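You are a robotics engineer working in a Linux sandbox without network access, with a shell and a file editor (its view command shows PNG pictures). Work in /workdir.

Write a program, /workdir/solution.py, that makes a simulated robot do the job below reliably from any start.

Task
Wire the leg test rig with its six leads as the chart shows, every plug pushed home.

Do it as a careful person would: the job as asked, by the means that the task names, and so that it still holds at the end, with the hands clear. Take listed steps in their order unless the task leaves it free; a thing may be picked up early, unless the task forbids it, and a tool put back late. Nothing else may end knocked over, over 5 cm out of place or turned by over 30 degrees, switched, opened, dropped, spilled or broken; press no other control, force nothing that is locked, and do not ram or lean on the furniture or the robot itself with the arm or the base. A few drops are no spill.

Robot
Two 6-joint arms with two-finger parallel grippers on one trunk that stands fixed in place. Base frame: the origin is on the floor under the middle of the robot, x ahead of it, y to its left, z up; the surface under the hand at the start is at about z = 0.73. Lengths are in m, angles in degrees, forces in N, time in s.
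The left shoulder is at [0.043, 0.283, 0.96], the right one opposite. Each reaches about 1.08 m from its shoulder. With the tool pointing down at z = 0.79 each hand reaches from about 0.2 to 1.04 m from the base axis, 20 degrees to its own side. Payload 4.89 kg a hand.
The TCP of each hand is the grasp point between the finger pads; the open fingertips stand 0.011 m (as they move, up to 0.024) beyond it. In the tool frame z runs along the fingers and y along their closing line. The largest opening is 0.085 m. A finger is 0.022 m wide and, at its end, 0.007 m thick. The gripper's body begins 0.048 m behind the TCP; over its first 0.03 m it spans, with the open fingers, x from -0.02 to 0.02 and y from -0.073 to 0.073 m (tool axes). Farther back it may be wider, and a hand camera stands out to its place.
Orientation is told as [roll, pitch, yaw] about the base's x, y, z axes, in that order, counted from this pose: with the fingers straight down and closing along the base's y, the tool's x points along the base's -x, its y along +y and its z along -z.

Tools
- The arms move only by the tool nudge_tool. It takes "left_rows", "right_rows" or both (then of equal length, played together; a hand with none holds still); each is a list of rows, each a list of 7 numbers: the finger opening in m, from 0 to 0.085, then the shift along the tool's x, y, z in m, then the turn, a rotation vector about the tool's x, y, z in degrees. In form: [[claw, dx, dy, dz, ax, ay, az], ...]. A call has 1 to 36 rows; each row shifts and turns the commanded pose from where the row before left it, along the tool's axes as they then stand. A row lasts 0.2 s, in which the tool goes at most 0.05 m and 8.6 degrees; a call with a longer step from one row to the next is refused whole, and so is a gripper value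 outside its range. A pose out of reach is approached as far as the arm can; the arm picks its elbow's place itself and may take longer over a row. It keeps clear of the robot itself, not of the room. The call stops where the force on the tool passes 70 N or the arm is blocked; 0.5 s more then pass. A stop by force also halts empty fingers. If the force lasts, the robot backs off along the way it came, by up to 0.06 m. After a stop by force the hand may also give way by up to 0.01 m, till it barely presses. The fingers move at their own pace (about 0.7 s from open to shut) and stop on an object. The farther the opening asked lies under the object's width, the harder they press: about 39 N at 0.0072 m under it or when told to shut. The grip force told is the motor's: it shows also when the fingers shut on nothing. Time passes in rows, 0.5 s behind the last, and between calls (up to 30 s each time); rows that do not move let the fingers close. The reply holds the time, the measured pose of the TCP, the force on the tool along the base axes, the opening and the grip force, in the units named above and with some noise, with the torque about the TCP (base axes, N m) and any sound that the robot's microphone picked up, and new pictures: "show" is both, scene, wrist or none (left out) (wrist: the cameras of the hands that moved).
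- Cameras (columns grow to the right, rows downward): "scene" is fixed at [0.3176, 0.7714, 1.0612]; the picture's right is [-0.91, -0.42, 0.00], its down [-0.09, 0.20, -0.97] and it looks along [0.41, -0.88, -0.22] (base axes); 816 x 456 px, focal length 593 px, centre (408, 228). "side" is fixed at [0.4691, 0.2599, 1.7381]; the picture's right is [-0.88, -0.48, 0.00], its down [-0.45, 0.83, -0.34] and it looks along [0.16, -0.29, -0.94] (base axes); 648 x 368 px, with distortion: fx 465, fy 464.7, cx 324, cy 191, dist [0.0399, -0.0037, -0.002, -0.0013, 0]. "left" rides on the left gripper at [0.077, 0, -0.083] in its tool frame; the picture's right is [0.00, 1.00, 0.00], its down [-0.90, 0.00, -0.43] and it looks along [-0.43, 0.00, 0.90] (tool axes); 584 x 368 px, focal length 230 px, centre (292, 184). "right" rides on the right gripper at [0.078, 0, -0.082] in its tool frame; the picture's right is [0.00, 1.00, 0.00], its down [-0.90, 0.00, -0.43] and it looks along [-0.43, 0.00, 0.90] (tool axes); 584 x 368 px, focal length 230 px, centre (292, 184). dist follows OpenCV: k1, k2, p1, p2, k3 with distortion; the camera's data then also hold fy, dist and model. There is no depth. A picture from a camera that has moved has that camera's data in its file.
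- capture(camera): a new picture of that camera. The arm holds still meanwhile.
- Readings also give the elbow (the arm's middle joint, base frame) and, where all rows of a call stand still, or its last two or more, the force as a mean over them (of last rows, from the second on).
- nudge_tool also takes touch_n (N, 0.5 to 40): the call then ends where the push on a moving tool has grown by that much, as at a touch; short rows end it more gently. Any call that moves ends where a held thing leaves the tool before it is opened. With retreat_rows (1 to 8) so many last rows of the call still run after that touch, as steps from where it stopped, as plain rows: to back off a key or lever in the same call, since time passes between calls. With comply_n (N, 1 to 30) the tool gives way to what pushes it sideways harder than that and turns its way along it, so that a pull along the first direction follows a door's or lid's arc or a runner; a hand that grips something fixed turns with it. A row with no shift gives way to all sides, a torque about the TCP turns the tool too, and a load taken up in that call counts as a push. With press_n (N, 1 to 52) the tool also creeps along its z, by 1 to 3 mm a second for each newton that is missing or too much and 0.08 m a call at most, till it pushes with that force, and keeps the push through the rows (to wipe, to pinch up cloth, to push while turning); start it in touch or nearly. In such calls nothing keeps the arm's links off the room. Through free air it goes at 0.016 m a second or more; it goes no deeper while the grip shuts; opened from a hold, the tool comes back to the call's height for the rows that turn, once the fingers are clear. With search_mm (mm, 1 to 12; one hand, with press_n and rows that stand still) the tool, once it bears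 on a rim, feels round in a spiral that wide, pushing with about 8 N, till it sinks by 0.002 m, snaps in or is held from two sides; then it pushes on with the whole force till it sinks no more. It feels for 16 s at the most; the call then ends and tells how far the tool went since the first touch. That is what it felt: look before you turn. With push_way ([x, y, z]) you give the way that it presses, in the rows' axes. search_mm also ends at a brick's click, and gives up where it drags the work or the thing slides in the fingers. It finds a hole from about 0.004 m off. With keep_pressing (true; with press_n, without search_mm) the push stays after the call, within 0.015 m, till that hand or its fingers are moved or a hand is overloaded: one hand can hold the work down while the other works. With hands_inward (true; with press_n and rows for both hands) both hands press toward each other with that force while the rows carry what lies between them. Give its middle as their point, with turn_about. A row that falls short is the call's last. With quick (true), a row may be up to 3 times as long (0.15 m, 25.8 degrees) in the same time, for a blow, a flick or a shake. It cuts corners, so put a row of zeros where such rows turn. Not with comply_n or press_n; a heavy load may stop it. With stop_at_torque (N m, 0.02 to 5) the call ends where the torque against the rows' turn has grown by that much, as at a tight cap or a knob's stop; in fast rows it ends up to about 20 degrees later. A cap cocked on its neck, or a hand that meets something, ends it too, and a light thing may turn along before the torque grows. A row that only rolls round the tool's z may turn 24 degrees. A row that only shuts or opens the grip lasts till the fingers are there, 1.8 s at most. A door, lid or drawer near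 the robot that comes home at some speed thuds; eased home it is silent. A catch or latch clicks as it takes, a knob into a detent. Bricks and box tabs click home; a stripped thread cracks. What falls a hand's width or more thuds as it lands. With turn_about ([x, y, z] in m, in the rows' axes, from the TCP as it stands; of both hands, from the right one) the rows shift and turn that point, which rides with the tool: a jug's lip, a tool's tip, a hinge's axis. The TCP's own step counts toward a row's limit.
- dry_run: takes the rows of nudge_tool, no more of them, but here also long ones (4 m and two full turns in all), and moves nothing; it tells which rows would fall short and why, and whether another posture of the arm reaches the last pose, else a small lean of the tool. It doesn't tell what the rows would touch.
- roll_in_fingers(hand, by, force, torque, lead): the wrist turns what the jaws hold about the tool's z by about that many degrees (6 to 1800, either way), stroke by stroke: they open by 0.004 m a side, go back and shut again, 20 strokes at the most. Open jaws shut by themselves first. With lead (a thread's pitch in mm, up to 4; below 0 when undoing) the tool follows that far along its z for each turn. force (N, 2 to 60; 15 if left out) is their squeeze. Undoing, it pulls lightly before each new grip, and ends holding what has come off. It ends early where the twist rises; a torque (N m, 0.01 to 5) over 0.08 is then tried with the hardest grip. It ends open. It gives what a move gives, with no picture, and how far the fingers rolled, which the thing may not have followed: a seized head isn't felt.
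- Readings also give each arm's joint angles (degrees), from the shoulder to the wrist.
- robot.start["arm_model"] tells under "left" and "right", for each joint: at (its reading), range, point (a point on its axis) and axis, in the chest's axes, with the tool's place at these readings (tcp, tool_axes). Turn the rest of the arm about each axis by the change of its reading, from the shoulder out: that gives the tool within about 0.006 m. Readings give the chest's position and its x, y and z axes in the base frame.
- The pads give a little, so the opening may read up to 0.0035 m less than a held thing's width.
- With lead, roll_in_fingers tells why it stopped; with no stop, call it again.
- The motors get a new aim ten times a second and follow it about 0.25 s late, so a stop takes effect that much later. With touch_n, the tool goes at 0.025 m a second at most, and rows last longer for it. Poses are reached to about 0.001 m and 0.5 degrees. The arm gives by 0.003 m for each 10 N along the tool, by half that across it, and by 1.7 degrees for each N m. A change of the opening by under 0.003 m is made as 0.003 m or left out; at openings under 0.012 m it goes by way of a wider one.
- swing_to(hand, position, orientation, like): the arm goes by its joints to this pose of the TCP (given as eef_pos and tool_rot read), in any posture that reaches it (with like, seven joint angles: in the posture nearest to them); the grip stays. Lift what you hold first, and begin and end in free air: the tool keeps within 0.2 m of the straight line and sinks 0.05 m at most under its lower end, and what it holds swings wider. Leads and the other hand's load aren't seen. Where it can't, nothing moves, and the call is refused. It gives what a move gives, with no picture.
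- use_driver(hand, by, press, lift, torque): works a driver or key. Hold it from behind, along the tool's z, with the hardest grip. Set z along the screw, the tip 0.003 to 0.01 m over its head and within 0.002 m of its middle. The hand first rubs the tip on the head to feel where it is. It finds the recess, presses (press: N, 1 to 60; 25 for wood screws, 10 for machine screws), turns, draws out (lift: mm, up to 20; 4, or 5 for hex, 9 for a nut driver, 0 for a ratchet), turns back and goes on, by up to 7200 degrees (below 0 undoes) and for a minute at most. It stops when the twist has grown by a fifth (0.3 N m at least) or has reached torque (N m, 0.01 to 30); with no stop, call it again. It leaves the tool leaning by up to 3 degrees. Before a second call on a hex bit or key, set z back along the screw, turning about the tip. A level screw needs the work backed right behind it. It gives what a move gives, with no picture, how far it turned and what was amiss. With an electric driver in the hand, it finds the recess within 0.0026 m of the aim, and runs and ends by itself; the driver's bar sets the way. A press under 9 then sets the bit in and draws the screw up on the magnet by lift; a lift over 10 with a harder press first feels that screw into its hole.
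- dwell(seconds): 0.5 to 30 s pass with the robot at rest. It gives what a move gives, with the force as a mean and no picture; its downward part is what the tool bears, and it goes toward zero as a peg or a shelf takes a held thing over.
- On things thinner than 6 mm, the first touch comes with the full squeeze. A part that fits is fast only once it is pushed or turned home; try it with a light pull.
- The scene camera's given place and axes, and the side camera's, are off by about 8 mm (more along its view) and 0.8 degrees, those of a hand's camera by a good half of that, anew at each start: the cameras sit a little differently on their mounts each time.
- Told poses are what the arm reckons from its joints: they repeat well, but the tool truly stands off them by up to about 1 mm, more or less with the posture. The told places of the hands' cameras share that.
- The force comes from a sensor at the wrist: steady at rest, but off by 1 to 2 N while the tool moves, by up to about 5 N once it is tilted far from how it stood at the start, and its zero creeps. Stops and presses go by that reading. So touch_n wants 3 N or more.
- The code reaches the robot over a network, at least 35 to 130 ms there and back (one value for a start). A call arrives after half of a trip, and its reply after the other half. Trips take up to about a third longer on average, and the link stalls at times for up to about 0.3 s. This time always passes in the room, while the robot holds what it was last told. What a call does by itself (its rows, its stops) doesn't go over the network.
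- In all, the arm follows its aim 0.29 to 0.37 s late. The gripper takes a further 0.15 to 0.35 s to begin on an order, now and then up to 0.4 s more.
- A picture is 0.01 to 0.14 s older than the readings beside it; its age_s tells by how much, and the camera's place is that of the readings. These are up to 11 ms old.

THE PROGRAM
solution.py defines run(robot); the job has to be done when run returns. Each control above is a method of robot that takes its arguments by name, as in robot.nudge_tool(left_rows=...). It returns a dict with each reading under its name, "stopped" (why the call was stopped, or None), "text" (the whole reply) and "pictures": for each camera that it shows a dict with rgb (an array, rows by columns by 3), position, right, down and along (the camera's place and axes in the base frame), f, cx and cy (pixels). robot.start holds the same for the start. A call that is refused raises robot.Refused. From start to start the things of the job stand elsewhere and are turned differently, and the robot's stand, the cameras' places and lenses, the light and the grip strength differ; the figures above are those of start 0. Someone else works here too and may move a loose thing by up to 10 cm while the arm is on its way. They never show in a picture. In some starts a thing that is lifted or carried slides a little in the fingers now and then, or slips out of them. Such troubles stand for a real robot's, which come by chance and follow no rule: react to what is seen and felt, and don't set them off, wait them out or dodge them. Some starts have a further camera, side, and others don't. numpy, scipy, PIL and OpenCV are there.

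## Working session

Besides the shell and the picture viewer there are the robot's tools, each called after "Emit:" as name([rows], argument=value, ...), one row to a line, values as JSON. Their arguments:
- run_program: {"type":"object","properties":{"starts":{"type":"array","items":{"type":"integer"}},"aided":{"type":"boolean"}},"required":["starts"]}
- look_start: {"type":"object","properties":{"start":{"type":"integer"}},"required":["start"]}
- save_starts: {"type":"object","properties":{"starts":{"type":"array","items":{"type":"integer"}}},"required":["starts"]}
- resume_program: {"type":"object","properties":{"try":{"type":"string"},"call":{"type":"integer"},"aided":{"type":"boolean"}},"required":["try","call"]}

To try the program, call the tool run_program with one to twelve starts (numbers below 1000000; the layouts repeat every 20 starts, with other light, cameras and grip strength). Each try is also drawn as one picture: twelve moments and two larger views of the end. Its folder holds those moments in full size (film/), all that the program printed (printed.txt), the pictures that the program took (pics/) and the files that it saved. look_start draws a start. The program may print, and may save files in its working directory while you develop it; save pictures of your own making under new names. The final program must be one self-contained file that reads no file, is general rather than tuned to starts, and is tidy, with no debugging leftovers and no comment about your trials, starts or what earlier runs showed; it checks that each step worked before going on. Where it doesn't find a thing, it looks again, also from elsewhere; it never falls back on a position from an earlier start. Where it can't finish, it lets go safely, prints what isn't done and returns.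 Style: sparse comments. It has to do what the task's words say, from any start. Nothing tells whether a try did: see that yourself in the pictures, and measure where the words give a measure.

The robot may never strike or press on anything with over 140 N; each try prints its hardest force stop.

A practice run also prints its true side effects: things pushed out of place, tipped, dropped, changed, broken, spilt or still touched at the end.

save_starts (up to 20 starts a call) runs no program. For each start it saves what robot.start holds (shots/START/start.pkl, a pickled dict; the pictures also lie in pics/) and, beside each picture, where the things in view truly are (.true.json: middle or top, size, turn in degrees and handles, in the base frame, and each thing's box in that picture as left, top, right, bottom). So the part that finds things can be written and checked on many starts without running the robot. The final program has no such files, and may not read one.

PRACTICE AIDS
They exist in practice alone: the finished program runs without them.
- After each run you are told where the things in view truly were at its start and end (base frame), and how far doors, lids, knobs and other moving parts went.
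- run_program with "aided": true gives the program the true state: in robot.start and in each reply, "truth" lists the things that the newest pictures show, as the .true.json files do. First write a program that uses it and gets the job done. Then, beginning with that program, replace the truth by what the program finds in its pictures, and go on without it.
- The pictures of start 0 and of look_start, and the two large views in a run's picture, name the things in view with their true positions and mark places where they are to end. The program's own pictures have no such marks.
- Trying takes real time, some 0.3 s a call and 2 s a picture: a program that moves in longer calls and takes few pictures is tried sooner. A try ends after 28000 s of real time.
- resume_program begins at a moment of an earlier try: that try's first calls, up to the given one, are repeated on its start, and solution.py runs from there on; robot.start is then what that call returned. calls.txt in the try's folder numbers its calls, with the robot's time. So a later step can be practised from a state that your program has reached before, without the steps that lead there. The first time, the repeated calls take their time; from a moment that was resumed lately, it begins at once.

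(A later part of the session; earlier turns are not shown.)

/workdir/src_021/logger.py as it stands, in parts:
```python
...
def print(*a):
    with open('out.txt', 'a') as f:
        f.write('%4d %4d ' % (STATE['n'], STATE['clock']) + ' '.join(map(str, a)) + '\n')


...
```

Emit:
run_program(starts=[160,141,142,143,144,145,126,127,128,129,180])

```text
start 160: the program ran to its end; ended at 838 s after 311 calls; force stops 0; side effects: none; picture: runs/026_start160/film.png
truly, at the start (base frame, m): power lead middle [0.664, 0.24, 0.733]; power plug middle [0.724, 0.331, 0.736], turned -62.0 degrees; power plug middle [0.773, 0.239, 0.736], turned -62.0 degrees; sensor lead middle [0.575, 0.101, 0.733]; sensor plug middle [0.682, 0.104, 0.736], turned -113.0 degrees; sensor plug middle [0.647, 0.021, 0.737], turned -113.0 degrees; sensor lead middle [0.685, 0.018, 0.733]; sensor plug middle [0.785, 0.066, 0.736], turned -93.0 degrees; sensor plug middle [0.781, -0.023, 0.736], turned -93.0 degrees; bus lead middle [0.585, -0.13, 0.733]; bus plug middle [0.652, -0.078, 0.736], turned -71.0 degrees; bus plug middle [0.67, -0.131, 0.736], turned -71.0 degrees; bus lead middle [0.687, -0.157, 0.733]; bus plug middle [0.775, -0.143, 0.736], turned -122.0 degrees; bus plug middle [0.746, -0.191, 0.736], turned -122.0 degrees; bus lead middle [0.641, -0.338, 0.733]
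truly, at the end (base frame, m): power lead middle [0.714, 0.197, 0.755]; power plug middle [0.796, 0.3, 0.771], turned -90.0 degrees; power plug middle [0.796, 0.095, 0.772], turned -90.0 degrees; sensor lead middle [0.711, 0.137, 0.757]; sensor plug middle [0.798, 0.23, 0.772], turned -90.0 degrees; sensor plug middle [0.798, 0.045, 0.772], turned -90.0 degrees; sensor lead middle [0.709, 0.076, 0.758]; sensor plug middle [0.798, 0.165, 0.772], turned -90.0 degrees; sensor plug middle [0.798, -0.005, 0.772], turned -90.0 degrees; bus lead middle [0.718, -0.09, 0.764]; bus plug middle [0.798, -0.055, 0.772], turned -90.0 degrees; bus plug middle [0.798, -0.125, 0.772], turned -90.0 degrees; bus lead middle [0.729, -0.235, 0.764]; bus plug middle [0.798, -0.175, 0.772], turned -90.0 degrees; bus plug middle [0.798, -0.24, 0.772], turned -90.0 degrees; bus lead middle [0.718, -0.327, 0.764]

start 141: the program ran to its end; ended at 733 s after 284 calls; force stops 0; side effects: none; picture: runs/026_start141/film.png
truly, at the start (base frame, m): power lead middle [0.565, 0.293, 0.733]; power plug middle [0.664, 0.337, 0.736], turned -95.0 degrees; power plug middle [0.656, 0.233, 0.736], turned -95.0 degrees; sensor lead middle [0.477, 0.087, 0.733]; sensor plug middle [0.536, 0.177, 0.736], turned -58.0 degrees; sensor plug middle [0.583, 0.1, 0.736], turned -58.0 degrees; sensor lead middle [0.575, 0.062, 0.734]; sensor plug middle [0.666, 0.11, 0.736], turned -84.0 degrees; sensor plug middle [0.676, 0.021, 0.736], turned -84.0 degrees; bus lead middle [0.589, -0.04, 0.733]; bus plug middle [0.674, -0.034, 0.736], turned -104.0 degrees; bus plug middle [0.66, -0.088, 0.736], turned -104.0 degrees; bus lead middle [0.59, -0.187, 0.733]; bus plug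 middle [0.675, -0.193, 0.736], turned -113.0 degrees; bus plug middle [0.653, -0.245, 0.736], turned -113.0 degrees; bus lead middle [0.508, -0.367, 0.733]
truly, at the end (base frame, m): power lead middle [0.613, 0.197, 0.759]; power plug middle [0.696, 0.3, 0.772], turned -90.0 degrees; power plug middle [0.696, 0.095, 0.772], turned -90.0 degrees; sensor lead middle [0.611, 0.138, 0.76]; sensor plug middle [0.698, 0.23, 0.772], turned -90.0 degrees; sensor plug middle [0.698, 0.045, 0.772], turned -90.0 degrees; sensor lead middle [0.61, 0.084, 0.757]; sensor plug middle [0.698, 0.165, 0.772], turned -90.0 degrees; sensor plug middle [0.698, -0.005, 0.772], turned -90.0 degrees; bus lead middle [0.618, -0.09, 0.764]; bus plug middle [0.698, -0.055, 0.772], turned -90.0 degrees; bus plug middle [0.698, -0.125, 0.772], turned -90.0 degrees; bus lead middle [0.618, -0.207, 0.764]; bus plug middle [0.698, -0.175, 0.772], turned -90.0 degrees; bus plug middle [0.698, -0.24, 0.772], turned -90.0 degrees; bus lead middle [0.619, -0.327, 0.764]

start 142: the program ran to its end; ended at 743 s after 279 calls; force stops 0; side effects: none; picture: runs/026_start142/film.png
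truly, at the start (base frame, m): power lead middle [0.524, 0.295, 0.733]; power plug middle [0.631, 0.31, 0.736], turned -111.0 degrees; power plug middle [0.596, 0.212, 0.737], turned -111.0 degrees; sensor lead middle [0.613, 0.187, 0.733]; sensor plug middle [0.688, 0.264, 0.736], turned -71.0 degrees; sensor plug middle [0.72, 0.18, 0.736], turned -68.0 degrees; sensor lead middle [0.563, 0.102, 0.734]; sensor plug middle [0.671, 0.129, 0.737], turned -98.0 degrees; sensor plug middle [0.647, 0.04, 0.736], turned -101.0 degrees; bus lead middle [0.627, -0.013, 0.733]; bus plug middle [0.712, -0.019, 0.736], turned -113.0 degrees; bus plug middle [0.69, -0.071, 0.736], turned -113.0 degrees; bus lead middle [0.597, -0.12, 0.733]; bus plug middle [0.68, -0.138, 0.736], turned -121.0 degrees; bus plug middle [0.651, -0.186, 0.736], turned -121.0 degrees; bus lead middle [0.525, -0.29, 0.733]
truly, at the end (base frame, m): power lead middle [0.663, 0.247, 0.76]; power plug middle [0.746, 0.35, 0.772], turned -90.0 degrees; power plug middle [0.746, 0.145, 0.772], turned -90.0 degrees; sensor lead middle [0.661, 0.189, 0.755]; sensor plug middle [0.748, 0.28, 0.772], turned -89.0 degrees; sensor plug middle [0.748, 0.095, 0.772], turned -91.0 degrees; sensor lead middle [0.659, 0.13, 0.757]; sensor plug middle [0.748, 0.215, 0.772], turned -90.0 degrees; sensor plug middle [0.748, 0.045, 0.772], turned -90.0 degrees; bus lead middle [0.668, -0.04, 0.765]; bus plug middle [0.748, -0.005, 0.772], turned -90.0 degrees; bus plug middle [0.748, -0.075, 0.772], turned -90.0 degrees; bus lead middle [0.668, -0.157, 0.764]; bus plug middle [0.748, -0.125, 0.772], turned -90.0 degrees; bus plug middle [0.748, -0.19, 0.772], turned -90.0 degrees; bus lead middle [0.668, -0.277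, 0.765]

start 143: the program ran to its end; ended at 683 s after 269 calls; force stops 0; side effects: none; picture: runs/026_start143/film.png
truly, at the start (base frame, m): power lead middle [0.68, 0.38, 0.733]; power plug middle [0.788, 0.368, 0.736], turned -125.0 degrees; power plug middle [0.728, 0.282, 0.736], turned -125.0 degrees; sensor lead middle [0.676, 0.186, 0.733]; sensor plug middle [0.769, 0.239, 0.736], turned -85.0 degrees; sensor plug middle [0.777, 0.149, 0.736], turned -85.0 degrees; sensor lead middle [0.587, 0.018, 0.733]; sensor plug middle [0.675, 0.08, 0.736], turned -80.0 degrees; sensor plug middle [0.69, -0.009, 0.736], turned -80.0 degrees; bus lead middle [0.699, -0.133, 0.733]; bus plug middle [0.772, -0.09, 0.736], turned -79.0 degrees; bus plug middle [0.783, -0.145, 0.736], turned -79.0 degrees; bus lead middle [0.569, -0.196, 0.733]; bus plug middle [0.652, -0.178, 0.736], turned -97.0 degrees; bus plug middle [0.646, -0.234, 0.736], turned -97.0 degrees; bus lead middle [0.703, -0.32, 0.733]
truly, at the end (base frame, m): power lead middle [0.713, 0.197, 0.759]; power plug middle [0.796, 0.3, 0.772], turned -90.0 degrees; power plug middle [0.796, 0.095, 0.772], turned -90.0 degrees; sensor lead middle [0.711, 0.138, 0.755]; sensor plug middle [0.798, 0.23, 0.772], turned -90.0 degrees; sensor plug middle [0.798, 0.045, 0.772], turned -90.0 degrees; sensor lead middle [0.709, 0.08, 0.759]; sensor plug middle [0.798, 0.165, 0.772], turned -90.0 degrees; sensor plug middle [0.798, -0.005, 0.772], turned -90.0 degrees; bus lead middle [0.718, -0.09, 0.764]; bus plug middle [0.798, -0.055, 0.772], turned -90.0 degrees; bus plug middle [0.798, -0.125, 0.772], turned -90.0 degrees; bus lead middle [0.718, -0.207, 0.764];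 bus plug middle [0.798, -0.175, 0.772], turned -90.0 degrees; bus plug middle [0.798, -0.24, 0.772], turned -90.0 degrees; bus lead middle [0.719, -0.327, 0.764]

start 144: the program ran to its end; ended at 817 s after 320 calls; force stops 0; side effects: none; picture: runs/026_start144/film.png
truly, at the start (base frame, m): power lead middle [0.559, 0.209, 0.733]; power plug middle [0.645, 0.276, 0.736], turned -81.0 degrees; power plug middle [0.661, 0.173, 0.736], turned -81.0 degrees; sensor lead middle [0.585, 0.009, 0.734]; sensor plug middle [0.665, 0.078, 0.736], turned -74.0 degrees; sensor plug middle [0.691, -0.008, 0.736], turned -75.0 degrees; sensor lead middle [0.613, -0.015, 0.733]; sensor plug middle [0.706, 0.038, 0.736], turned -85.0 degrees; sensor plug middle [0.713, -0.052, 0.736], turned -85.0 degrees; bus lead middle [0.599, -0.204, 0.733]; bus plug middle [0.683, -0.192, 0.736], turned -101.0 degrees; bus plug middle [0.673, -0.247, 0.736], turned -101.0 degrees; bus lead middle [0.559, -0.335, 0.735]; bus plug middle [0.634, -0.297, 0.736], turned -83.0 degrees; bus plug middle [0.643, -0.352, 0.737], turned -84.0 degrees; bus lead middle [0.574, -0.385, 0.733]
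truly, at the end (base frame, m): power lead middle [0.663, 0.097, 0.76]; power plug middle [0.746, 0.2, 0.772], turned -90.0 degrees; power plug middle [0.746, -0.005, 0.772], turned -90.0 degrees; sensor lead middle [0.661, 0.038, 0.757]; sensor plug middle [0.748, 0.13, 0.772], turned -90.0 degrees; sensor plug middle [0.748, -0.055, 0.772], turned -90.0 degrees; sensor lead middle [0.66, -0.02, 0.755]; sensor plug middle [0.748, 0.065, 0.772], turned -90.0 degrees; sensor plug middle [0.748, -0.105, 0.772], turned -90.0 degrees; bus lead middle [0.668, -0.19, 0.764]; bus plug middle [0.748, -0.155, 0.772], turned -90.0 degrees; bus plug middle [0.748, -0.225, 0.772], turned -90.0 degrees; bus lead middle [0.668, -0.307, 0.765]; bus plug middle [0.748, -0.275, 0.772], turned -90.0 degrees; bus plug middle [0.748, -0.34, 0.772], turned -90.0 degrees; bus lead middle [0.668, -0.427, 0.765]

start 145: the program ran to its end; ended at 778 s after 303 calls; force stops 0; side effects: none; picture: runs/026_start145/film.png
truly, at the start (base frame, m): power lead middle [0.601, 0.328, 0.733]; power plug middle [0.703, 0.364, 0.736], turned -99.0 degrees; power plug middle [0.687, 0.261, 0.736], turned -99.0 degrees; sensor lead middle [0.555, 0.171, 0.733]; sensor plug middle [0.659, 0.197, 0.736], turned -102.0 degrees; sensor plug middle [0.642, 0.105, 0.737], turned -102.0 degrees; sensor lead middle [0.675, 0.109, 0.733]; sensor plug middle [0.754, 0.18, 0.736], turned -73.0 degrees; sensor plug middle [0.781, 0.094, 0.736], turned -73.0 degrees; bus lead middle [0.613, 0.042, 0.733]; bus plug middle [0.698, 0.036, 0.736], turned -111.0 degrees; bus plug middle [0.677, -0.015, 0.736], turned -113.0 degrees; bus lead middle [0.621, -0.119, 0.733]; bus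 plug middle [0.7, -0.088, 0.736], turned -88.0 degrees; bus plug middle [0.703, -0.144, 0.736], turned -88.0 degrees; bus lead middle [0.622, -0.226, 0.733]
truly, at the end (base frame, m): power lead middle [0.713, 0.297, 0.758]; power plug middle [0.796, 0.4, 0.772], turned -90.0 degrees; power plug middle [0.796, 0.195, 0.772], turned -90.0 degrees; sensor lead middle [0.711, 0.24, 0.759]; sensor plug middle [0.798, 0.33, 0.772], turned -90.0 degrees; sensor plug middle [0.798, 0.145, 0.772], turned -90.0 degrees; sensor lead middle [0.71, 0.181, 0.753]; sensor plug middle [0.798, 0.265, 0.772], turned -90.0 degrees; sensor plug middle [0.798, 0.095, 0.772], turned -90.0 degrees; bus lead middle [0.718, 0.011, 0.765]; bus plug middle [0.798, 0.045, 0.772], turned -90.0 degrees; bus plug middle [0.798, -0.024, 0.772], turned -90.0 degrees; bus lead middle [0.718, -0.107, 0.765]; bus plug middle [0.798, -0.074, 0.772], turned -90.0 degrees; bus plug middle [0.798, -0.139, 0.772], turned -90.0 degrees; bus lead middle [0.719, -0.227, 0.765]

start 126: the program ran to its end; ended at 742 s after 291 calls; force stops 0; side effects: none; picture: runs/026_start126/film.png
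truly, at the start (base frame, m): power lead middle [0.485, 0.31, 0.733]; power plug middle [0.593, 0.323, 0.736], turned -112.0 degrees; power plug middle [0.555, 0.226, 0.736], turned -112.0 degrees; sensor lead middle [0.433, 0.056, 0.733]; sensor plug middle [0.531, 0.098, 0.736], turned -92.0 degrees; sensor plug middle [0.529, 0.009, 0.737], turned -91.0 degrees; sensor lead middle [0.572, 0.021, 0.733]; sensor plug middle [0.651, 0.088, 0.736], turned -69.0 degrees; sensor plug middle [0.684, 0.004, 0.736], turned -69.0 degrees; bus lead middle [0.602, -0.089, 0.733]; bus plug middle [0.677, -0.05, 0.736], turned -82.0 degrees; bus plug middle [0.685, -0.106, 0.736], turned -82.0 degrees; bus lead middle [0.479, -0.249, 0.733]; bus plug middle [0.554, -0.21, 0.736], turned -82.0 degrees; bus plug middle [0.562, -0.265, 0.736], turned -82.0 degrees; bus lead middle [0.519, -0.383, 0.733]
truly, at the end (base frame, m): power lead middle [0.614, 0.197, 0.757]; power plug middle [0.696, 0.3, 0.772], turned -90.0 degrees; power plug middle [0.696, 0.095, 0.772], turned -90.0 degrees; sensor lead middle [0.612, 0.141, 0.758]; sensor plug middle [0.698, 0.23, 0.772], turned -90.0 degrees; sensor plug middle [0.698, 0.045, 0.772], turned -90.0 degrees; sensor lead middle [0.61, 0.089, 0.754]; sensor plug middle [0.698, 0.165, 0.772], turned -90.0 degrees; sensor plug middle [0.698, -0.005, 0.772], turned -91.0 degrees; bus lead middle [0.618, -0.09, 0.764]; bus plug middle [0.698, -0.055, 0.772], turned -90.0 degrees; bus plug middle [0.698, -0.125, 0.772], turned -90.0 degrees; bus lead middle [0.618, -0.207, 0.765]; bus plug middle [0.698, -0.175, 0.772], turned -90.0 degrees; bus plug middle [0.698, -0.24, 0.772], turned -90.0 degrees; bus lead middle [0.619, -0.327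, 0.763]

start 127: the program ran to its end; ended at 688 s after 268 calls; force stops 0; side effects: none; picture: runs/026_start127/film.png
truly, at the start (base frame, m): power lead middle [0.454, 0.175, 0.733]; power plug middle [0.558, 0.206, 0.736], turned -102.0 degrees; power plug middle [0.538, 0.104, 0.736], turned -102.0 degrees; sensor lead middle [0.45, -0.027, 0.734]; sensor plug middle [0.531, 0.046, 0.736], turned -72.0 degrees; sensor plug middle [0.555, -0.042, 0.737], turned -71.0 degrees; sensor lead middle [0.544, -0.071, 0.733]; sensor plug middle [0.62, 0.004, 0.736], turned -70.0 degrees; sensor plug middle [0.65, -0.08, 0.736], turned -72.0 degrees; bus lead middle [0.554, -0.121, 0.736]; bus plug middle [0.637, -0.153, 0.737], turned -128.0 degrees; bus plug middle [0.593, -0.195, 0.736], turned -130.0 degrees; bus lead middle [0.599, -0.296, 0.733]; bus plug middle [0.67, -0.258, 0.736], turned -73.0 degrees; bus plug middle [0.686, -0.312, 0.736], turned -73.0 degrees; bus lead middle [0.501, -0.391, 0.733]
truly, at the end (base frame, m): power lead middle [0.615, 0.147, 0.753]; power plug middle [0.696, 0.25, 0.772], turned -90.0 degrees; power plug middle [0.696, 0.045, 0.772], turned -90.0 degrees; sensor lead middle [0.611, 0.088, 0.758]; sensor plug middle [0.698, 0.18, 0.772], turned -90.0 degrees; sensor plug middle [0.698, -0.005, 0.772], turned -90.0 degrees; sensor lead middle [0.61, 0.03, 0.754]; sensor plug middle [0.698, 0.115, 0.772], turned -90.0 degrees; sensor plug middle [0.698, -0.055, 0.772], turned -90.0 degrees; bus lead middle [0.618, -0.14, 0.764]; bus plug middle [0.698, -0.105, 0.772], turned -90.0 degrees; bus plug middle [0.698, -0.175, 0.772], turned -90.0 degrees; bus lead middle [0.619, -0.247,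 0.765]; bus plug middle [0.698, -0.225, 0.772], turned -90.0 degrees; bus plug middle [0.698, -0.29, 0.772], turned -90.0 degrees; bus lead middle [0.618, -0.377, 0.765]

start 128: the program ran to its end; ended at 714 s after 286 calls; force stops 0; side effects: none; picture: runs/026_start128/film.png
truly, at the start (base frame, m): power lead middle [0.552, 0.303, 0.733]; power plug middle [0.626, 0.383, 0.736], turned -71.0 degrees; power plug middle [0.66, 0.285, 0.736], turned -71.0 degrees; sensor lead middle [0.543, 0.068, 0.733]; sensor plug middle [0.639, 0.115, 0.736], turned -89.0 degrees; sensor plug middle [0.641, 0.025, 0.736], turned -89.0 degrees; sensor lead middle [0.486, 0.045, 0.734]; sensor plug middle [0.587, 0.079, 0.737], turned -96.0 degrees; sensor plug middle [0.577, -0.011, 0.736], turned -97.0 degrees; bus lead middle [0.571, -0.074, 0.733]; bus plug middle [0.655, -0.086, 0.736], turned -117.0 degrees; bus plug middle [0.629, -0.136, 0.736], turned -117.0 degrees; bus lead middle [0.507, -0.186, 0.733]; bus plug middle [0.592, -0.193, 0.736], turned -113.0 degrees; bus plug middle [0.569, -0.244, 0.736], turned -113.0 degrees; bus lead middle [0.536, -0.303, 0.733]
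truly, at the end (base frame, m): power lead middle [0.613, 0.197, 0.761]; power plug middle [0.696, 0.3, 0.772], turned -90.0 degrees; power plug middle [0.696, 0.095, 0.772], turned -90.0 degrees; sensor lead middle [0.612, 0.138, 0.756]; sensor plug middle [0.698, 0.23, 0.772], turned -90.0 degrees; sensor plug middle [0.698, 0.045, 0.772], turned -90.0 degrees; sensor lead middle [0.609, 0.08, 0.757]; sensor plug middle [0.698, 0.165, 0.772], turned -90.0 degrees; sensor plug middle [0.698, -0.005, 0.772], turned -90.0 degrees; bus lead middle [0.618, -0.09, 0.764]; bus plug middle [0.698, -0.055, 0.772], turned -90.0 degrees; bus plug middle [0.698, -0.125, 0.772], turned -90.0 degrees; bus lead middle [0.618, -0.207, 0.765]; bus plug middle [0.698, -0.175, 0.772], turned -90.0 degrees; bus plug middle [0.698, -0.24, 0.772], turned -90.0 degrees; bus lead middle [0.618, -0.328, 0.765]

start 129: the program ran to its end; ended at 700 s after 268 calls; force stops 0; side effects: none; picture: runs/026_start129/film.png
truly, at the start (base frame, m): power lead middle [0.574, 0.295, 0.733]; power plug middle [0.673, 0.339, 0.736], turned -95.0 degrees; power plug middle [0.664, 0.235, 0.736], turned -95.0 degrees; sensor lead middle [0.493, 0.14, 0.734]; sensor plug middle [0.582, 0.203, 0.736], turned -78.0 degrees; sensor plug middle [0.596, 0.112, 0.737], turned -80.0 degrees; sensor lead middle [0.576, 0.093, 0.733]; sensor plug middle [0.67, 0.145, 0.736], turned -86.0 degrees; sensor plug middle [0.676, 0.055, 0.736], turned -86.0 degrees; bus lead middle [0.594, 0.002, 0.733]; bus plug middle [0.679, 0.014, 0.736], turned -101.0 degrees; bus plug middle [0.668, -0.041, 0.736], turned -100.0 degrees; bus lead middle [0.521, -0.103, 0.733]; bus plug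 middle [0.604, -0.084, 0.736], turned -96.0 degrees; bus plug middle [0.598, -0.14, 0.736], turned -96.0 degrees; bus lead middle [0.582, -0.183, 0.733]
truly, at the end (base frame, m): power lead middle [0.664, 0.297, 0.756]; power plug middle [0.746, 0.4, 0.772], turned -90.0 degrees; power plug middle [0.746, 0.195, 0.772], turned -90.0 degrees; sensor lead middle [0.661, 0.238, 0.76]; sensor plug middle [0.748, 0.33, 0.772], turned -90.0 degrees; sensor plug middle [0.748, 0.145, 0.772], turned -90.0 degrees; sensor lead middle [0.659, 0.18, 0.757]; sensor plug middle [0.748, 0.265, 0.772], turned -90.0 degrees; sensor plug middle [0.748, 0.095, 0.772], turned -90.0 degrees; bus lead middle [0.668, 0.01, 0.765]; bus plug middle [0.748, 0.045, 0.772], turned -90.0 degrees; bus plug middle [0.748, -0.025, 0.772], turned -90.0 degrees; bus lead middle [0.668, -0.107, 0.764]; bus plug middle [0.748, -0.075, 0.772], turned -90.0 degrees; bus plug middle [0.748, -0.14, 0.772], turned -90.0 degrees; bus lead middle [0.668, -0.227, 0.765]

start 180: the program ran to its end; ended at 847 s after 313 calls; force stops 0; side effects: none; picture: runs/026_start180/film.png
truly, at the start (base frame, m): power lead middle [0.664, 0.24, 0.733]; power plug middle [0.724, 0.331, 0.736], turned -62.0 degrees; power plug middle [0.773, 0.239, 0.736], turned -62.0 degrees; sensor lead middle [0.575, 0.101, 0.733]; sensor plug middle [0.682, 0.104, 0.736], turned -113.0 degrees; sensor plug middle [0.647, 0.021, 0.737], turned -113.0 degrees; sensor lead middle [0.685, 0.018, 0.733]; sensor plug middle [0.785, 0.066, 0.736], turned -93.0 degrees; sensor plug middle [0.781, -0.023, 0.736], turned -93.0 degrees; bus lead middle [0.585, -0.13, 0.733]; bus plug middle [0.652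, -0.078, 0.736], turned -71.0 degrees; bus plug middle [0.67, -0.131, 0.736], turned -71.0 degrees; bus lead middle [0.687, -0.157, 0.733]; bus plug middle [0.775, -0.143, 0.736], turned -122.0 degrees; bus plug middle [0.746, -0.191, 0.736], turned -122.0 degrees; bus lead middle [0.641, -0.338, 0.733]
truly, at the end (base frame, m): power lead middle [0.714, 0.197, 0.757]; power plug middle [0.796, 0.3, 0.772], turned -90.0 degrees; power plug middle [0.796, 0.095, 0.772], turned -90.0 degrees; sensor lead middle [0.712, 0.138, 0.757]; sensor plug middle [0.798, 0.23, 0.772], turned -90.0 degrees; sensor plug middle [0.798, 0.045, 0.772], turned -90.0 degrees; sensor lead middle [0.709, 0.076, 0.758]; sensor plug middle [0.798, 0.165, 0.772], turned -90.0 degrees; sensor plug middle [0.798, -0.005, 0.772], turned -90.0 degrees; bus lead middle [0.718, -0.09, 0.764]; bus plug middle [0.798, -0.055, 0.772], turned -90.0 degrees; bus plug middle [0.798, -0.125, 0.772], turned -90.0 degrees; bus lead middle [0.729, -0.235, 0.763]; bus plug middle [0.798, -0.175, 0.772], turned -90.0 degrees; bus plug middle [0.798, -0.24, 0.772], turned -90.0 degrees; bus lead middle [0.719, -0.327, 0.764]
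```

Emit:
run_program(starts=[130,131,132,133,154,135,136,137,138,199])

```text
start 130: the program ran to its end; ended at 741 s after 304 calls; force stops 0; side effects: none; picture: runs/027_start130/film.png
truly, at the start (base frame, m): power lead middle [0.663, 0.359, 0.733]; power plug middle [0.771, 0.352, 0.736], turned -122.0 degrees; power plug middle [0.717, 0.264, 0.736], turned -122.0 degrees; sensor lead middle [0.573, 0.153, 0.734]; sensor plug middle [0.676, 0.182, 0.736], turned -99.0 degrees; sensor plug middle [0.662, 0.093, 0.737], turned -99.0 degrees; sensor lead middle [0.65, 0.097, 0.733]; sensor plug middle [0.755, 0.117, 0.736], turned -105.0 degrees; sensor plug middle [0.732, 0.03, 0.736], turned -105.0 degrees; bus lead middle [0.69, -0.083, 0.733]; bus plug middle [0.775, -0.08, 0.736], turned -107.0 degrees; bus plug middle [0.759, -0.134, 0.736], turned -107.0 degrees; bus lead middle [0.57, -0.226, 0.733]; bus plug middle [0.637, -0.173, 0.736], turned -71.0 degrees; bus plug middle [0.655, -0.226, 0.736], turned -71.0 degrees; bus lead middle [0.621, -0.319, 0.733]
truly, at the end (base frame, m): power lead middle [0.713, 0.197, 0.759]; power plug middle [0.796, 0.3, 0.772], turned -90.0 degrees; power plug middle [0.796, 0.095, 0.772], turned -90.0 degrees; sensor lead middle [0.712, 0.138, 0.756]; sensor plug middle [0.798, 0.23, 0.772], turned -90.0 degrees; sensor plug middle [0.798, 0.045, 0.772], turned -90.0 degrees; sensor lead middle [0.71, 0.08, 0.753]; sensor plug middle [0.798, 0.165, 0.772], turned -90.0 degrees; sensor plug middle [0.798, -0.005, 0.772], turned -90.0 degrees; bus lead middle [0.718, -0.09, 0.764]; bus plug middle [0.798, -0.055, 0.772], turned -90.0 degrees; bus plug middle [0.798, -0.125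, 0.772], turned -90.0 degrees; bus lead middle [0.718, -0.207, 0.765]; bus plug middle [0.798, -0.175, 0.772], turned -90.0 degrees; bus plug middle [0.798, -0.24, 0.772], turned -90.0 degrees; bus lead middle [0.718, -0.327, 0.765]

start 131: the program ran to its end; ended at 699 s after 267 calls; force stops 0; side effects: none; picture: runs/027_start131/film.png
truly, at the start (base frame, m): power lead middle [0.515, 0.329, 0.733]; power plug middle [0.615, 0.373, 0.736], turned -95.0 degrees; power plug middle [0.607, 0.269, 0.736], turned -95.0 degrees; sensor lead middle [0.507, 0.131, 0.734]; sensor plug middle [0.6, 0.185, 0.736], turned -85.0 degrees; sensor plug middle [0.608, 0.095, 0.737], turned -85.0 degrees; sensor lead middle [0.58, 0.098, 0.733]; sensor plug middle [0.678, 0.139, 0.736], turned -92.0 degrees; sensor plug middle [0.675, 0.049, 0.736], turned -92.0 degrees; bus lead middle [0.493, -0.102, 0.733]; bus plug middle [0.573, -0.073, 0.736], turned -89.0 degrees; bus plug middle [0.574, -0.129, 0.736], turned -89.0 degrees; bus lead middle [0.6, -0.189, 0.733]; bus plug middle [0.677, -0.151, 0.736], turned -83.0 degrees; bus plug middle [0.684, -0.207, 0.736], turned -83.0 degrees; bus lead middle [0.508, -0.292, 0.733]
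truly, at the end (base frame, m): power lead middle [0.613, 0.197, 0.759]; power plug middle [0.696, 0.3, 0.772], turned -90.0 degrees; power plug middle [0.696, 0.095, 0.772], turned -90.0 degrees; sensor lead middle [0.612, 0.138, 0.756]; sensor plug middle [0.698, 0.23, 0.772], turned -90.0 degrees; sensor plug middle [0.698, 0.045, 0.772], turned -90.0 degrees; sensor lead middle [0.612, 0.081, 0.751]; sensor plug middle [0.698, 0.165, 0.772], turned -90.0 degrees; sensor plug middle [0.698, -0.005, 0.772], turned -90.0 degrees; bus lead middle [0.618, -0.09, 0.765]; bus plug middle [0.698, -0.055, 0.772], turned -90.0 degrees; bus plug middle [0.698, -0.125, 0.772], turned -90.0 degrees; bus lead middle [0.618, -0.207, 0.764]; bus plug middle [0.698, -0.175, 0.772], turned -90.0 degrees; bus plug middle [0.698, -0.24, 0.772], turned -90.0 degrees; bus lead middle [0.618, -0.327, 0.765]

start 132: the program ran to its end; ended at 728 s after 284 calls; force stops 0; side effects: none; picture: runs/027_start132/film.png
truly, at the start (base frame, m): power lead middle [0.466, 0.315, 0.733]; power plug middle [0.566, 0.358, 0.736], turned -95.0 degrees; power plug middle [0.557, 0.254, 0.736], turned -95.0 degrees; sensor lead middle [0.577, 0.178, 0.733]; sensor plug middle [0.68, 0.208, 0.736], turned -99.0 degrees; sensor plug middle [0.666, 0.119, 0.736], turned -99.0 degrees; sensor lead middle [0.495, -0.019, 0.733]; sensor plug middle [0.572, 0.055, 0.736], turned -71.0 degrees; sensor plug middle [0.601, -0.03, 0.737], turned -71.0 degrees; bus lead middle [0.598, -0.046, 0.733]; bus plug middle [0.673, -0.005, 0.736], turned -80.0 degrees; bus plug middle [0.682, -0.06, 0.736], turned -80.0 degrees; bus lead middle [0.559, -0.229, 0.733]; bus plug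 middle [0.628, -0.178, 0.736], turned -72.0 degrees; bus plug middle [0.645, -0.232, 0.736], turned -72.0 degrees; bus lead middle [0.53, -0.4, 0.733]
truly, at the end (base frame, m): power lead middle [0.613, 0.197, 0.759]; power plug middle [0.696, 0.3, 0.772], turned -90.0 degrees; power plug middle [0.696, 0.095, 0.772], turned -90.0 degrees; sensor lead middle [0.612, 0.138, 0.756]; sensor plug middle [0.698, 0.23, 0.772], turned -90.0 degrees; sensor plug middle [0.698, 0.045, 0.772], turned -90.0 degrees; sensor lead middle [0.609, 0.081, 0.759]; sensor plug middle [0.698, 0.165, 0.772], turned -90.0 degrees; sensor plug middle [0.699, -0.005, 0.772], turned -90.0 degrees; bus lead middle [0.618, -0.09, 0.762]; bus plug middle [0.698, -0.055, 0.771], turned -90.0 degrees; bus plug middle [0.698, -0.125, 0.772], turned -90.0 degrees; bus lead middle [0.618, -0.207, 0.764]; bus plug middle [0.698, -0.175, 0.772], turned -90.0 degrees; bus plug middle [0.698, -0.24, 0.772], turned -90.0 degrees; bus lead middle [0.619, -0.327, 0.764]

start 133: the program ran to its end; ended at 690 s after 267 calls; force stops 0; side effects: none; picture: runs/027_start133/film.png
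truly, at the start (base frame, m): power lead middle [0.547, 0.357, 0.733]; power plug middle [0.655, 0.361, 0.736], turned -116.0 degrees; power plug middle [0.61, 0.268, 0.736], turned -116.0 degrees; sensor lead middle [0.561, 0.02, 0.733]; sensor plug middle [0.638, 0.094, 0.736], turned -71.0 degrees; sensor plug middle [0.667, 0.009, 0.736], turned -71.0 degrees; sensor lead middle [0.506, -0.016, 0.734]; sensor plug middle [0.595, 0.044, 0.737], turned -80.0 degrees; sensor plug middle [0.609, -0.045, 0.736], turned -81.0 degrees; bus lead middle [0.491, -0.151, 0.733]; bus plug middle [0.554, -0.094, 0.736], turned -67.0 degrees; bus plug middle [0.577, -0.146, 0.736], turned -67.0 degrees; bus lead middle [0.574, -0.181, 0.733]; bus plug middle [0.659, -0.153, 0.736], turned -104.0 degrees; bus plug middle [0.646, -0.207, 0.736], turned -104.0 degrees; bus lead middle [0.567, -0.358, 0.733]
truly, at the end (base frame, m): power lead middle [0.613, 0.197, 0.76]; power plug middle [0.696, 0.3, 0.772], turned -90.0 degrees; power plug middle [0.696, 0.095, 0.772], turned -90.0 degrees; sensor lead middle [0.612, 0.138, 0.755]; sensor plug middle [0.698, 0.23, 0.772], turned -90.0 degrees; sensor plug middle [0.698, 0.045, 0.772], turned -90.0 degrees; sensor lead middle [0.609, 0.08, 0.756]; sensor plug middle [0.698, 0.165, 0.772], turned -90.0 degrees; sensor plug middle [0.698, -0.005, 0.772], turned -90.0 degrees; bus lead middle [0.618, -0.089, 0.764]; bus plug middle [0.698, -0.055, 0.772], turned -90.0 degrees; bus plug middle [0.698, -0.125, 0.772], turned -90.0 degrees; bus lead middle [0.622, -0.225, 0.765]; bus plug middle [0.698, -0.175, 0.772], turned -90.0 degrees; bus plug middle [0.698, -0.24, 0.772], turned -90.0 degrees; bus lead middle [0.619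, -0.327, 0.764]

start 154: the program ran to its end; ended at 762 s after 292 calls; force stops 0; side effects: none; picture: runs/027_start154/film.png
truly, at the start (base frame, m): power lead middle [0.548, 0.247, 0.733]; power plug middle [0.645, 0.296, 0.736], turned -91.0 degrees; power plug middle [0.643, 0.192, 0.736], turned -91.0 degrees; sensor lead middle [0.465, 0.058, 0.733]; sensor plug middle [0.571, 0.072, 0.736], turned -107.0 degrees; sensor plug middle [0.544, -0.014, 0.736], turned -107.0 degrees; sensor lead middle [0.553, 0.001, 0.735]; sensor plug middle [0.651, 0.038, 0.736], turned -92.0 degrees; sensor plug middle [0.648, -0.052, 0.736], turned -92.0 degrees; bus lead middle [0.464, -0.083, 0.733]; bus plug middle [0.547, -0.059, 0.736], turned -93.0 degrees; bus plug middle [0.543, -0.114, 0.737], turned -91.0 degrees; bus lead middle [0.602, -0.121, 0.733]; bus plug middle [0.687, -0.123, 0.736], turned -110.0 degrees; bus plug middle [0.668, -0.176, 0.736], turned -110.0 degrees; bus lead middle [0.529, -0.377, 0.733]
truly, at the end (base frame, m): power lead middle [0.613, 0.147, 0.758]; power plug middle [0.696, 0.25, 0.772], turned -90.0 degrees; power plug middle [0.696, 0.045, 0.772], turned -90.0 degrees; sensor lead middle [0.611, 0.089, 0.759]; sensor plug middle [0.698, 0.18, 0.772], turned -90.0 degrees; sensor plug middle [0.698, -0.005, 0.772], turned -90.0 degrees; sensor lead middle [0.61, 0.034, 0.756]; sensor plug middle [0.698, 0.115, 0.772], turned -90.0 degrees; sensor plug middle [0.698, -0.055, 0.772], turned -90.0 degrees; bus lead middle [0.618, -0.139, 0.764]; bus plug middle [0.698, -0.105, 0.772], turned -90.0 degrees; bus plug middle [0.698, -0.175, 0.772], turned -90.0 degrees; bus lead middle [0.618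, -0.257, 0.764]; bus plug middle [0.698, -0.225, 0.772], turned -90.0 degrees; bus plug middle [0.698, -0.29, 0.772], turned -90.0 degrees; bus lead middle [0.619, -0.377, 0.764]

start 135: the program ran to its end; ended at 749 s after 285 calls; force stops 0; side effects: none; picture: runs/027_start135/film.png
truly, at the start (base frame, m): power lead middle [0.574, 0.29, 0.733]; power plug middle [0.63, 0.384, 0.736], turned -59.0 degrees; power plug middle [0.683, 0.294, 0.736], turned -59.0 degrees; sensor lead middle [0.473, 0.142, 0.733]; sensor plug middle [0.565, 0.198, 0.736], turned -84.0 degrees; sensor plug middle [0.574, 0.108, 0.736], turned -84.0 degrees; sensor lead middle [0.56, 0.038, 0.733]; sensor plug middle [0.667, 0.039, 0.736], turned -115.0 degrees; sensor plug middle [0.63, -0.043, 0.736], turned -115.0 degrees; bus lead middle [0.482, -0.103, 0.733]; bus plug middle [0.563, -0.078, 0.736], turned -92.0 degrees; bus plug middle [0.562, -0.134, 0.736], turned -92.0 degrees; bus lead middle [0.57, -0.174, 0.733]; bus plug middle [0.653, -0.154, 0.736], turned -96.0 degrees; bus plug middle [0.647, -0.209, 0.736], turned -96.0 degrees; bus lead middle [0.604, -0.373, 0.733]
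truly, at the end (base frame, m): power lead middle [0.613, 0.198, 0.757]; power plug middle [0.696, 0.3, 0.772], turned -90.0 degrees; power plug middle [0.696, 0.095, 0.772], turned -90.0 degrees; sensor lead middle [0.611, 0.138, 0.758]; sensor plug middle [0.698, 0.23, 0.772], turned -90.0 degrees; sensor plug middle [0.698, 0.045, 0.772], turned -90.0 degrees; sensor lead middle [0.609, 0.081, 0.759]; sensor plug middle [0.698, 0.165, 0.772], turned -90.0 degrees; sensor plug middle [0.698, -0.005, 0.772], turned -90.0 degrees; bus lead middle [0.618, -0.089, 0.764]; bus plug middle [0.698, -0.055, 0.772], turned -90.0 degrees; bus plug middle [0.698, -0.125, 0.772], turned -90.0 degrees; bus lead middle [0.618, -0.208, 0.765]; bus plug middle [0.698, -0.174, 0.772], turned -90.0 degrees; bus plug middle [0.698, -0.24, 0.772], turned -90.0 degrees; bus lead middle [0.619, -0.327, 0.765]

start 136: the program ran to its end; ended at 697 s after 267 calls; force stops 0; side effects: none; picture: runs/027_start136/film.png
truly, at the start (base frame, m): power lead middle [0.44, 0.163, 0.733]; power plug middle [0.509, 0.247, 0.736], turned -68.0 degrees; power plug middle [0.548, 0.15, 0.736], turned -68.0 degrees; sensor lead middle [0.443, 0.022, 0.733]; sensor plug middle [0.52, 0.096, 0.736], turned -71.0 degrees; sensor plug middle [0.549, 0.011, 0.737], turned -71.0 degrees; sensor lead middle [0.555, 0.006, 0.733]; sensor plug middle [0.656, 0.044, 0.736], turned -94.0 degrees; sensor plug middle [0.649, -0.046, 0.736], turned -94.0 degrees; bus lead middle [0.56, -0.165, 0.733]; bus plug middle [0.616, -0.101, 0.736], turned -60.0 degrees; bus plug middle [0.644, -0.149, 0.736], turned -60.0 degrees; bus lead middle [0.54, -0.244, 0.733]; bus plug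 middle [0.62, -0.215, 0.736], turned -89.0 degrees; bus plug middle [0.621, -0.271, 0.736], turned -89.0 degrees; bus lead middle [0.512, -0.346, 0.733]
truly, at the end (base frame, m): power lead middle [0.614, 0.197, 0.756]; power plug middle [0.696, 0.3, 0.772], turned -90.0 degrees; power plug middle [0.696, 0.095, 0.772], turned -90.0 degrees; sensor lead middle [0.611, 0.138, 0.759]; sensor plug middle [0.698, 0.23, 0.772], turned -90.0 degrees; sensor plug middle [0.698, 0.045, 0.772], turned -90.0 degrees; sensor lead middle [0.609, 0.08, 0.756]; sensor plug middle [0.698, 0.165, 0.772], turned -90.0 degrees; sensor plug middle [0.698, -0.005, 0.772], turned -90.0 degrees; bus lead middle [0.618, -0.09, 0.765]; bus plug middle [0.698, -0.055, 0.772], turned -90.0 degrees; bus plug middle [0.698, -0.125, 0.772], turned -90.0 degrees; bus lead middle [0.618, -0.207, 0.765]; bus plug middle [0.698, -0.175, 0.772], turned -90.0 degrees; bus plug middle [0.698, -0.24, 0.772], turned -90.0 degrees; bus lead middle [0.618, -0.327, 0.764]

start 137: the program ran to its end; ended at 699 s after 267 calls; force stops 0; side effects: none; picture: runs/027_start137/film.png
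truly, at the start (base frame, m): power lead middle [0.565, 0.345, 0.733]; power plug middle [0.659, 0.399, 0.736], turned -89.0 degrees; power plug middle [0.662, 0.295, 0.736], turned -89.0 degrees; sensor lead middle [0.455, 0.008, 0.733]; sensor plug middle [0.512, 0.099, 0.736], turned -57.0 degrees; sensor plug middle [0.561, 0.023, 0.736], turned -57.0 degrees; sensor lead middle [0.579, 0.09, 0.733]; sensor plug middle [0.682, 0.105, 0.736], turned -106.0 degrees; sensor plug middle [0.658, 0.018, 0.736], turned -106.0 degrees; bus lead middle [0.537, -0.102, 0.733]; bus plug middle [0.613, -0.063, 0.736], turned -81.0 degrees; bus plug middle [0.621, -0.118, 0.736], turned -81.0 degrees; bus lead middle [0.565, -0.213, 0.733]; bus plug middle [0.65, -0.21, 0.736], turned -106.0 degrees; bus plug middle [0.635, -0.263, 0.736], turned -106.0 degrees; bus lead middle [0.586, -0.39, 0.733]
truly, at the end (base frame, m): power lead middle [0.613, 0.197, 0.759]; power plug middle [0.696, 0.3, 0.772], turned -90.0 degrees; power plug middle [0.696, 0.095, 0.772], turned -90.0 degrees; sensor lead middle [0.611, 0.138, 0.759]; sensor plug middle [0.698, 0.23, 0.772], turned -90.0 degrees; sensor plug middle [0.698, 0.045, 0.772], turned -90.0 degrees; sensor lead middle [0.61, 0.082, 0.756]; sensor plug middle [0.698, 0.165, 0.772], turned -90.0 degrees; sensor plug middle [0.698, -0.005, 0.772], turned -90.0 degrees; bus lead middle [0.618, -0.09, 0.764]; bus plug middle [0.698, -0.055, 0.772], turned -90.0 degrees; bus plug middle [0.698, -0.125, 0.772], turned -90.0 degrees; bus lead middle [0.618, -0.207, 0.764]; bus plug middle [0.698, -0.175, 0.772], turned -90.0 degrees; bus plug middle [0.698, -0.24, 0.772], turned -90.0 degrees; bus lead middle [0.618, -0.327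, 0.764]

start 138: the program ran to its end; ended at 720 s after 285 calls; force stops 0; side effects: none; picture: runs/027_start138/film.png
truly, at the start (base frame, m): power lead middle [0.579, 0.256, 0.733]; power plug middle [0.682, 0.29, 0.736], turned -101.0 degrees; power plug middle [0.663, 0.187, 0.736], turned -101.0 degrees; sensor lead middle [0.581, 0.049, 0.733]; sensor plug middle [0.66, 0.127, 0.736], turned -66.0 degrees; sensor plug middle [0.682, 0.045, 0.736], turned -66.0 degrees; sensor lead middle [0.594, -0.057, 0.733]; sensor plug middle [0.675, -0.008, 0.736], turned -90.0 degrees; sensor plug middle [0.707, -0.091, 0.736], turned -87.0 degrees; bus lead middle [0.546, -0.125, 0.733]; bus plug middle [0.631, -0.121, 0.736], turned -105.0 degrees; bus plug middle [0.615, -0.174, 0.736], turned -106.0 degrees; bus lead middle [0.608, -0.233, 0.733]; bus plug middle [0.693, -0.228, 0.736], turned -106.0 degrees; bus plug middle [0.678, -0.282, 0.736], turned -106.0 degrees; bus lead middle [0.597, -0.402, 0.733]
truly, at the end (base frame, m): power lead middle [0.663, 0.147, 0.759]; power plug middle [0.746, 0.25, 0.772], turned -90.0 degrees; power plug middle [0.746, 0.045, 0.772], turned -90.0 degrees; sensor lead middle [0.662, 0.088, 0.756]; sensor plug middle [0.748, 0.18, 0.772], turned -90.0 degrees; sensor plug middle [0.748, -0.005, 0.772], turned -90.0 degrees; sensor lead middle [0.659, 0.031, 0.759]; sensor plug middle [0.748, 0.115, 0.772], turned -90.0 degrees; sensor plug middle [0.749, -0.055, 0.772], turned -90.0 degrees; bus lead middle [0.668, -0.139, 0.765]; bus plug middle [0.748, -0.105, 0.772], turned -90.0 degrees; bus plug middle [0.748, -0.174, 0.772], turned -90.0 degrees; bus lead middle [0.668, -0.257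, 0.765]; bus plug middle [0.748, -0.225, 0.772], turned -90.0 degrees; bus plug middle [0.748, -0.29, 0.772], turned -90.0 degrees; bus lead middle [0.669, -0.377, 0.764]

start 199: the program ran to its end; ended at 847 s after 333 calls; force stops 0; side effects: none; picture: runs/027_start199/film.png
truly, at the start (base frame, m): power lead middle [0.726, 0.338, 0.733]; power plug middle [0.824, 0.385, 0.736], turned -92.0 degrees; power plug middle [0.82, 0.282, 0.736], turned -92.0 degrees; sensor lead middle [0.637, 0.102, 0.733]; sensor plug middle [0.739, 0.137, 0.736], turned -96.0 degrees; sensor plug middle [0.729, 0.047, 0.736], turned -96.0 degrees; sensor lead middle [0.737, 0.083, 0.735]; sensor plug middle [0.834, 0.138, 0.736], turned -92.0 degrees; sensor plug middle [0.831, 0.048, 0.736], turned -92.0 degrees; bus lead middle [0.651, -0.039, 0.733]; bus plug middle [0.736, -0.049, 0.736], turned -116.0 degrees; bus plug middle [0.711, -0.1, 0.737], turned -116.0 degrees; bus lead middle [0.707, -0.112, 0.733]; bus plug middle [0.79, -0.131, 0.736], turned -122.0 degrees; bus plug middle [0.76, -0.179, 0.736], turned -122.0 degrees; bus lead middle [0.648, -0.282, 0.733]
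truly, at the end (base frame, m): power lead middle [0.763, 0.247, 0.758]; power plug middle [0.846, 0.35, 0.772], turned -90.0 degrees; power plug middle [0.846, 0.145, 0.772], turned -90.0 degrees; sensor lead middle [0.761, 0.188, 0.759]; sensor plug middle [0.848, 0.28, 0.772], turned -90.0 degrees; sensor plug middle [0.848, 0.095, 0.772], turned -90.0 degrees; sensor lead middle [0.76, 0.123, 0.756]; sensor plug middle [0.848, 0.215, 0.772], turned -90.0 degrees; sensor plug middle [0.848, 0.045, 0.772], turned -90.0 degrees; bus lead middle [0.768, -0.04, 0.764]; bus plug middle [0.848, -0.005, 0.772], turned -90.0 degrees; bus plug middle [0.848, -0.075, 0.772], turned -90.0 degrees; bus lead middle [0.768, -0.157, 0.764]; bus plug middle [0.848, -0.125, 0.772], turned -90.0 degrees; bus plug middle [0.848, -0.19, 0.772], turned -90.0 degrees; bus lead middle [0.769, -0.277, 0.764]
```

```bash
cd /workdir && cmp solution.py keep/solution_v10_clean.py && cmp solution.py runs/027_start199/solution.py && cat runs/02[67]_*/printed.txt | wc -c && cat > t33.py <<'E'
import glob,re,collections
for d in sorted(glob.glob('runs/02[67]_*')):
    ev=collections.defaultdict(str)
    for f in sorted(glob.glob(d+'/pics/*.png')):
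        m=re.search(r'(\d+)_(left|right)',f)
        if m: ev[int(m[1])]+=m[2][0]
    seq=[(n,ev[n]) for n in sorted(ev)][9:]
    moves=[];cur=[];i=0
    while i<len(seq):
        if len(seq[i][1])==2:
            if i: moves.append(cur)
            cur=[]; i+=5
        else: cur.append(seq[i]); i+=1
    print(d[-8:],len(moves),''.join(str(len(m)) for m in moves),[ '%d%s'%m[0] for m in moves if len(m) in (1,2)])
E
python3 t33.py; python3 - <<'E'
import glob,re,numpy as np,cv2
from PIL import Image
out=[]
for d in sorted(glob.glob('runs/02[67]_*')):
    fs=sorted(glob.glob(d+'/pics/*_right.png'),key=lambda f:int(re.findall(r'(\d+)_right',f)[0]))
    im=np.array(Image.open(fs[-3]).convert('RGB'))[::-1,::-1]
    im=np.clip(im.astype(float)*(120/np.percentile(im,70)),0,255).astype(np.uint8)
    c=cv2.resize(im[95:255,130:450],None,fx=1.6,fy=1.6,interpolation=cv2.INTER_CUBIC)
    cv2.putText(c,d[-3:],(3,250),0,0.6,(255,255,255),2); out.append(c)
Image.fromarray(np.vstack([np.hstack(out[i:i+3]) for i in range(0,21,3)])).save('v/a.png')
E
```

```text
0
start126 14 33333103333333 ['151l']
start127 12 333333333333 []
start128 13 2333333333333 ['21l']
start129 12 333333333333 []
start141 13 3333233333333 ['125l']
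start142 13 3333333033333 []
start143 12 333333333333 []
start144 15 233333323333332 ['21l', '194l', '349r']
start145 14 33333330033333 []
start160 15 233300333333333 ['21l']
start180 15 332333330033333 ['75l']
start130 13 3333333333333 []
start131 12 333333333333 []
start132 13 3332333333333 ['101l']
start133 12 333333333333 []
start135 13 3333233333333 ['124l']
start136 12 333333333333 []
start137 12 333333333333 []
start138 13 2333333333333 ['21l']
start154 14 33333330033333 []
start199 15 233333033333333 ['21l']
```

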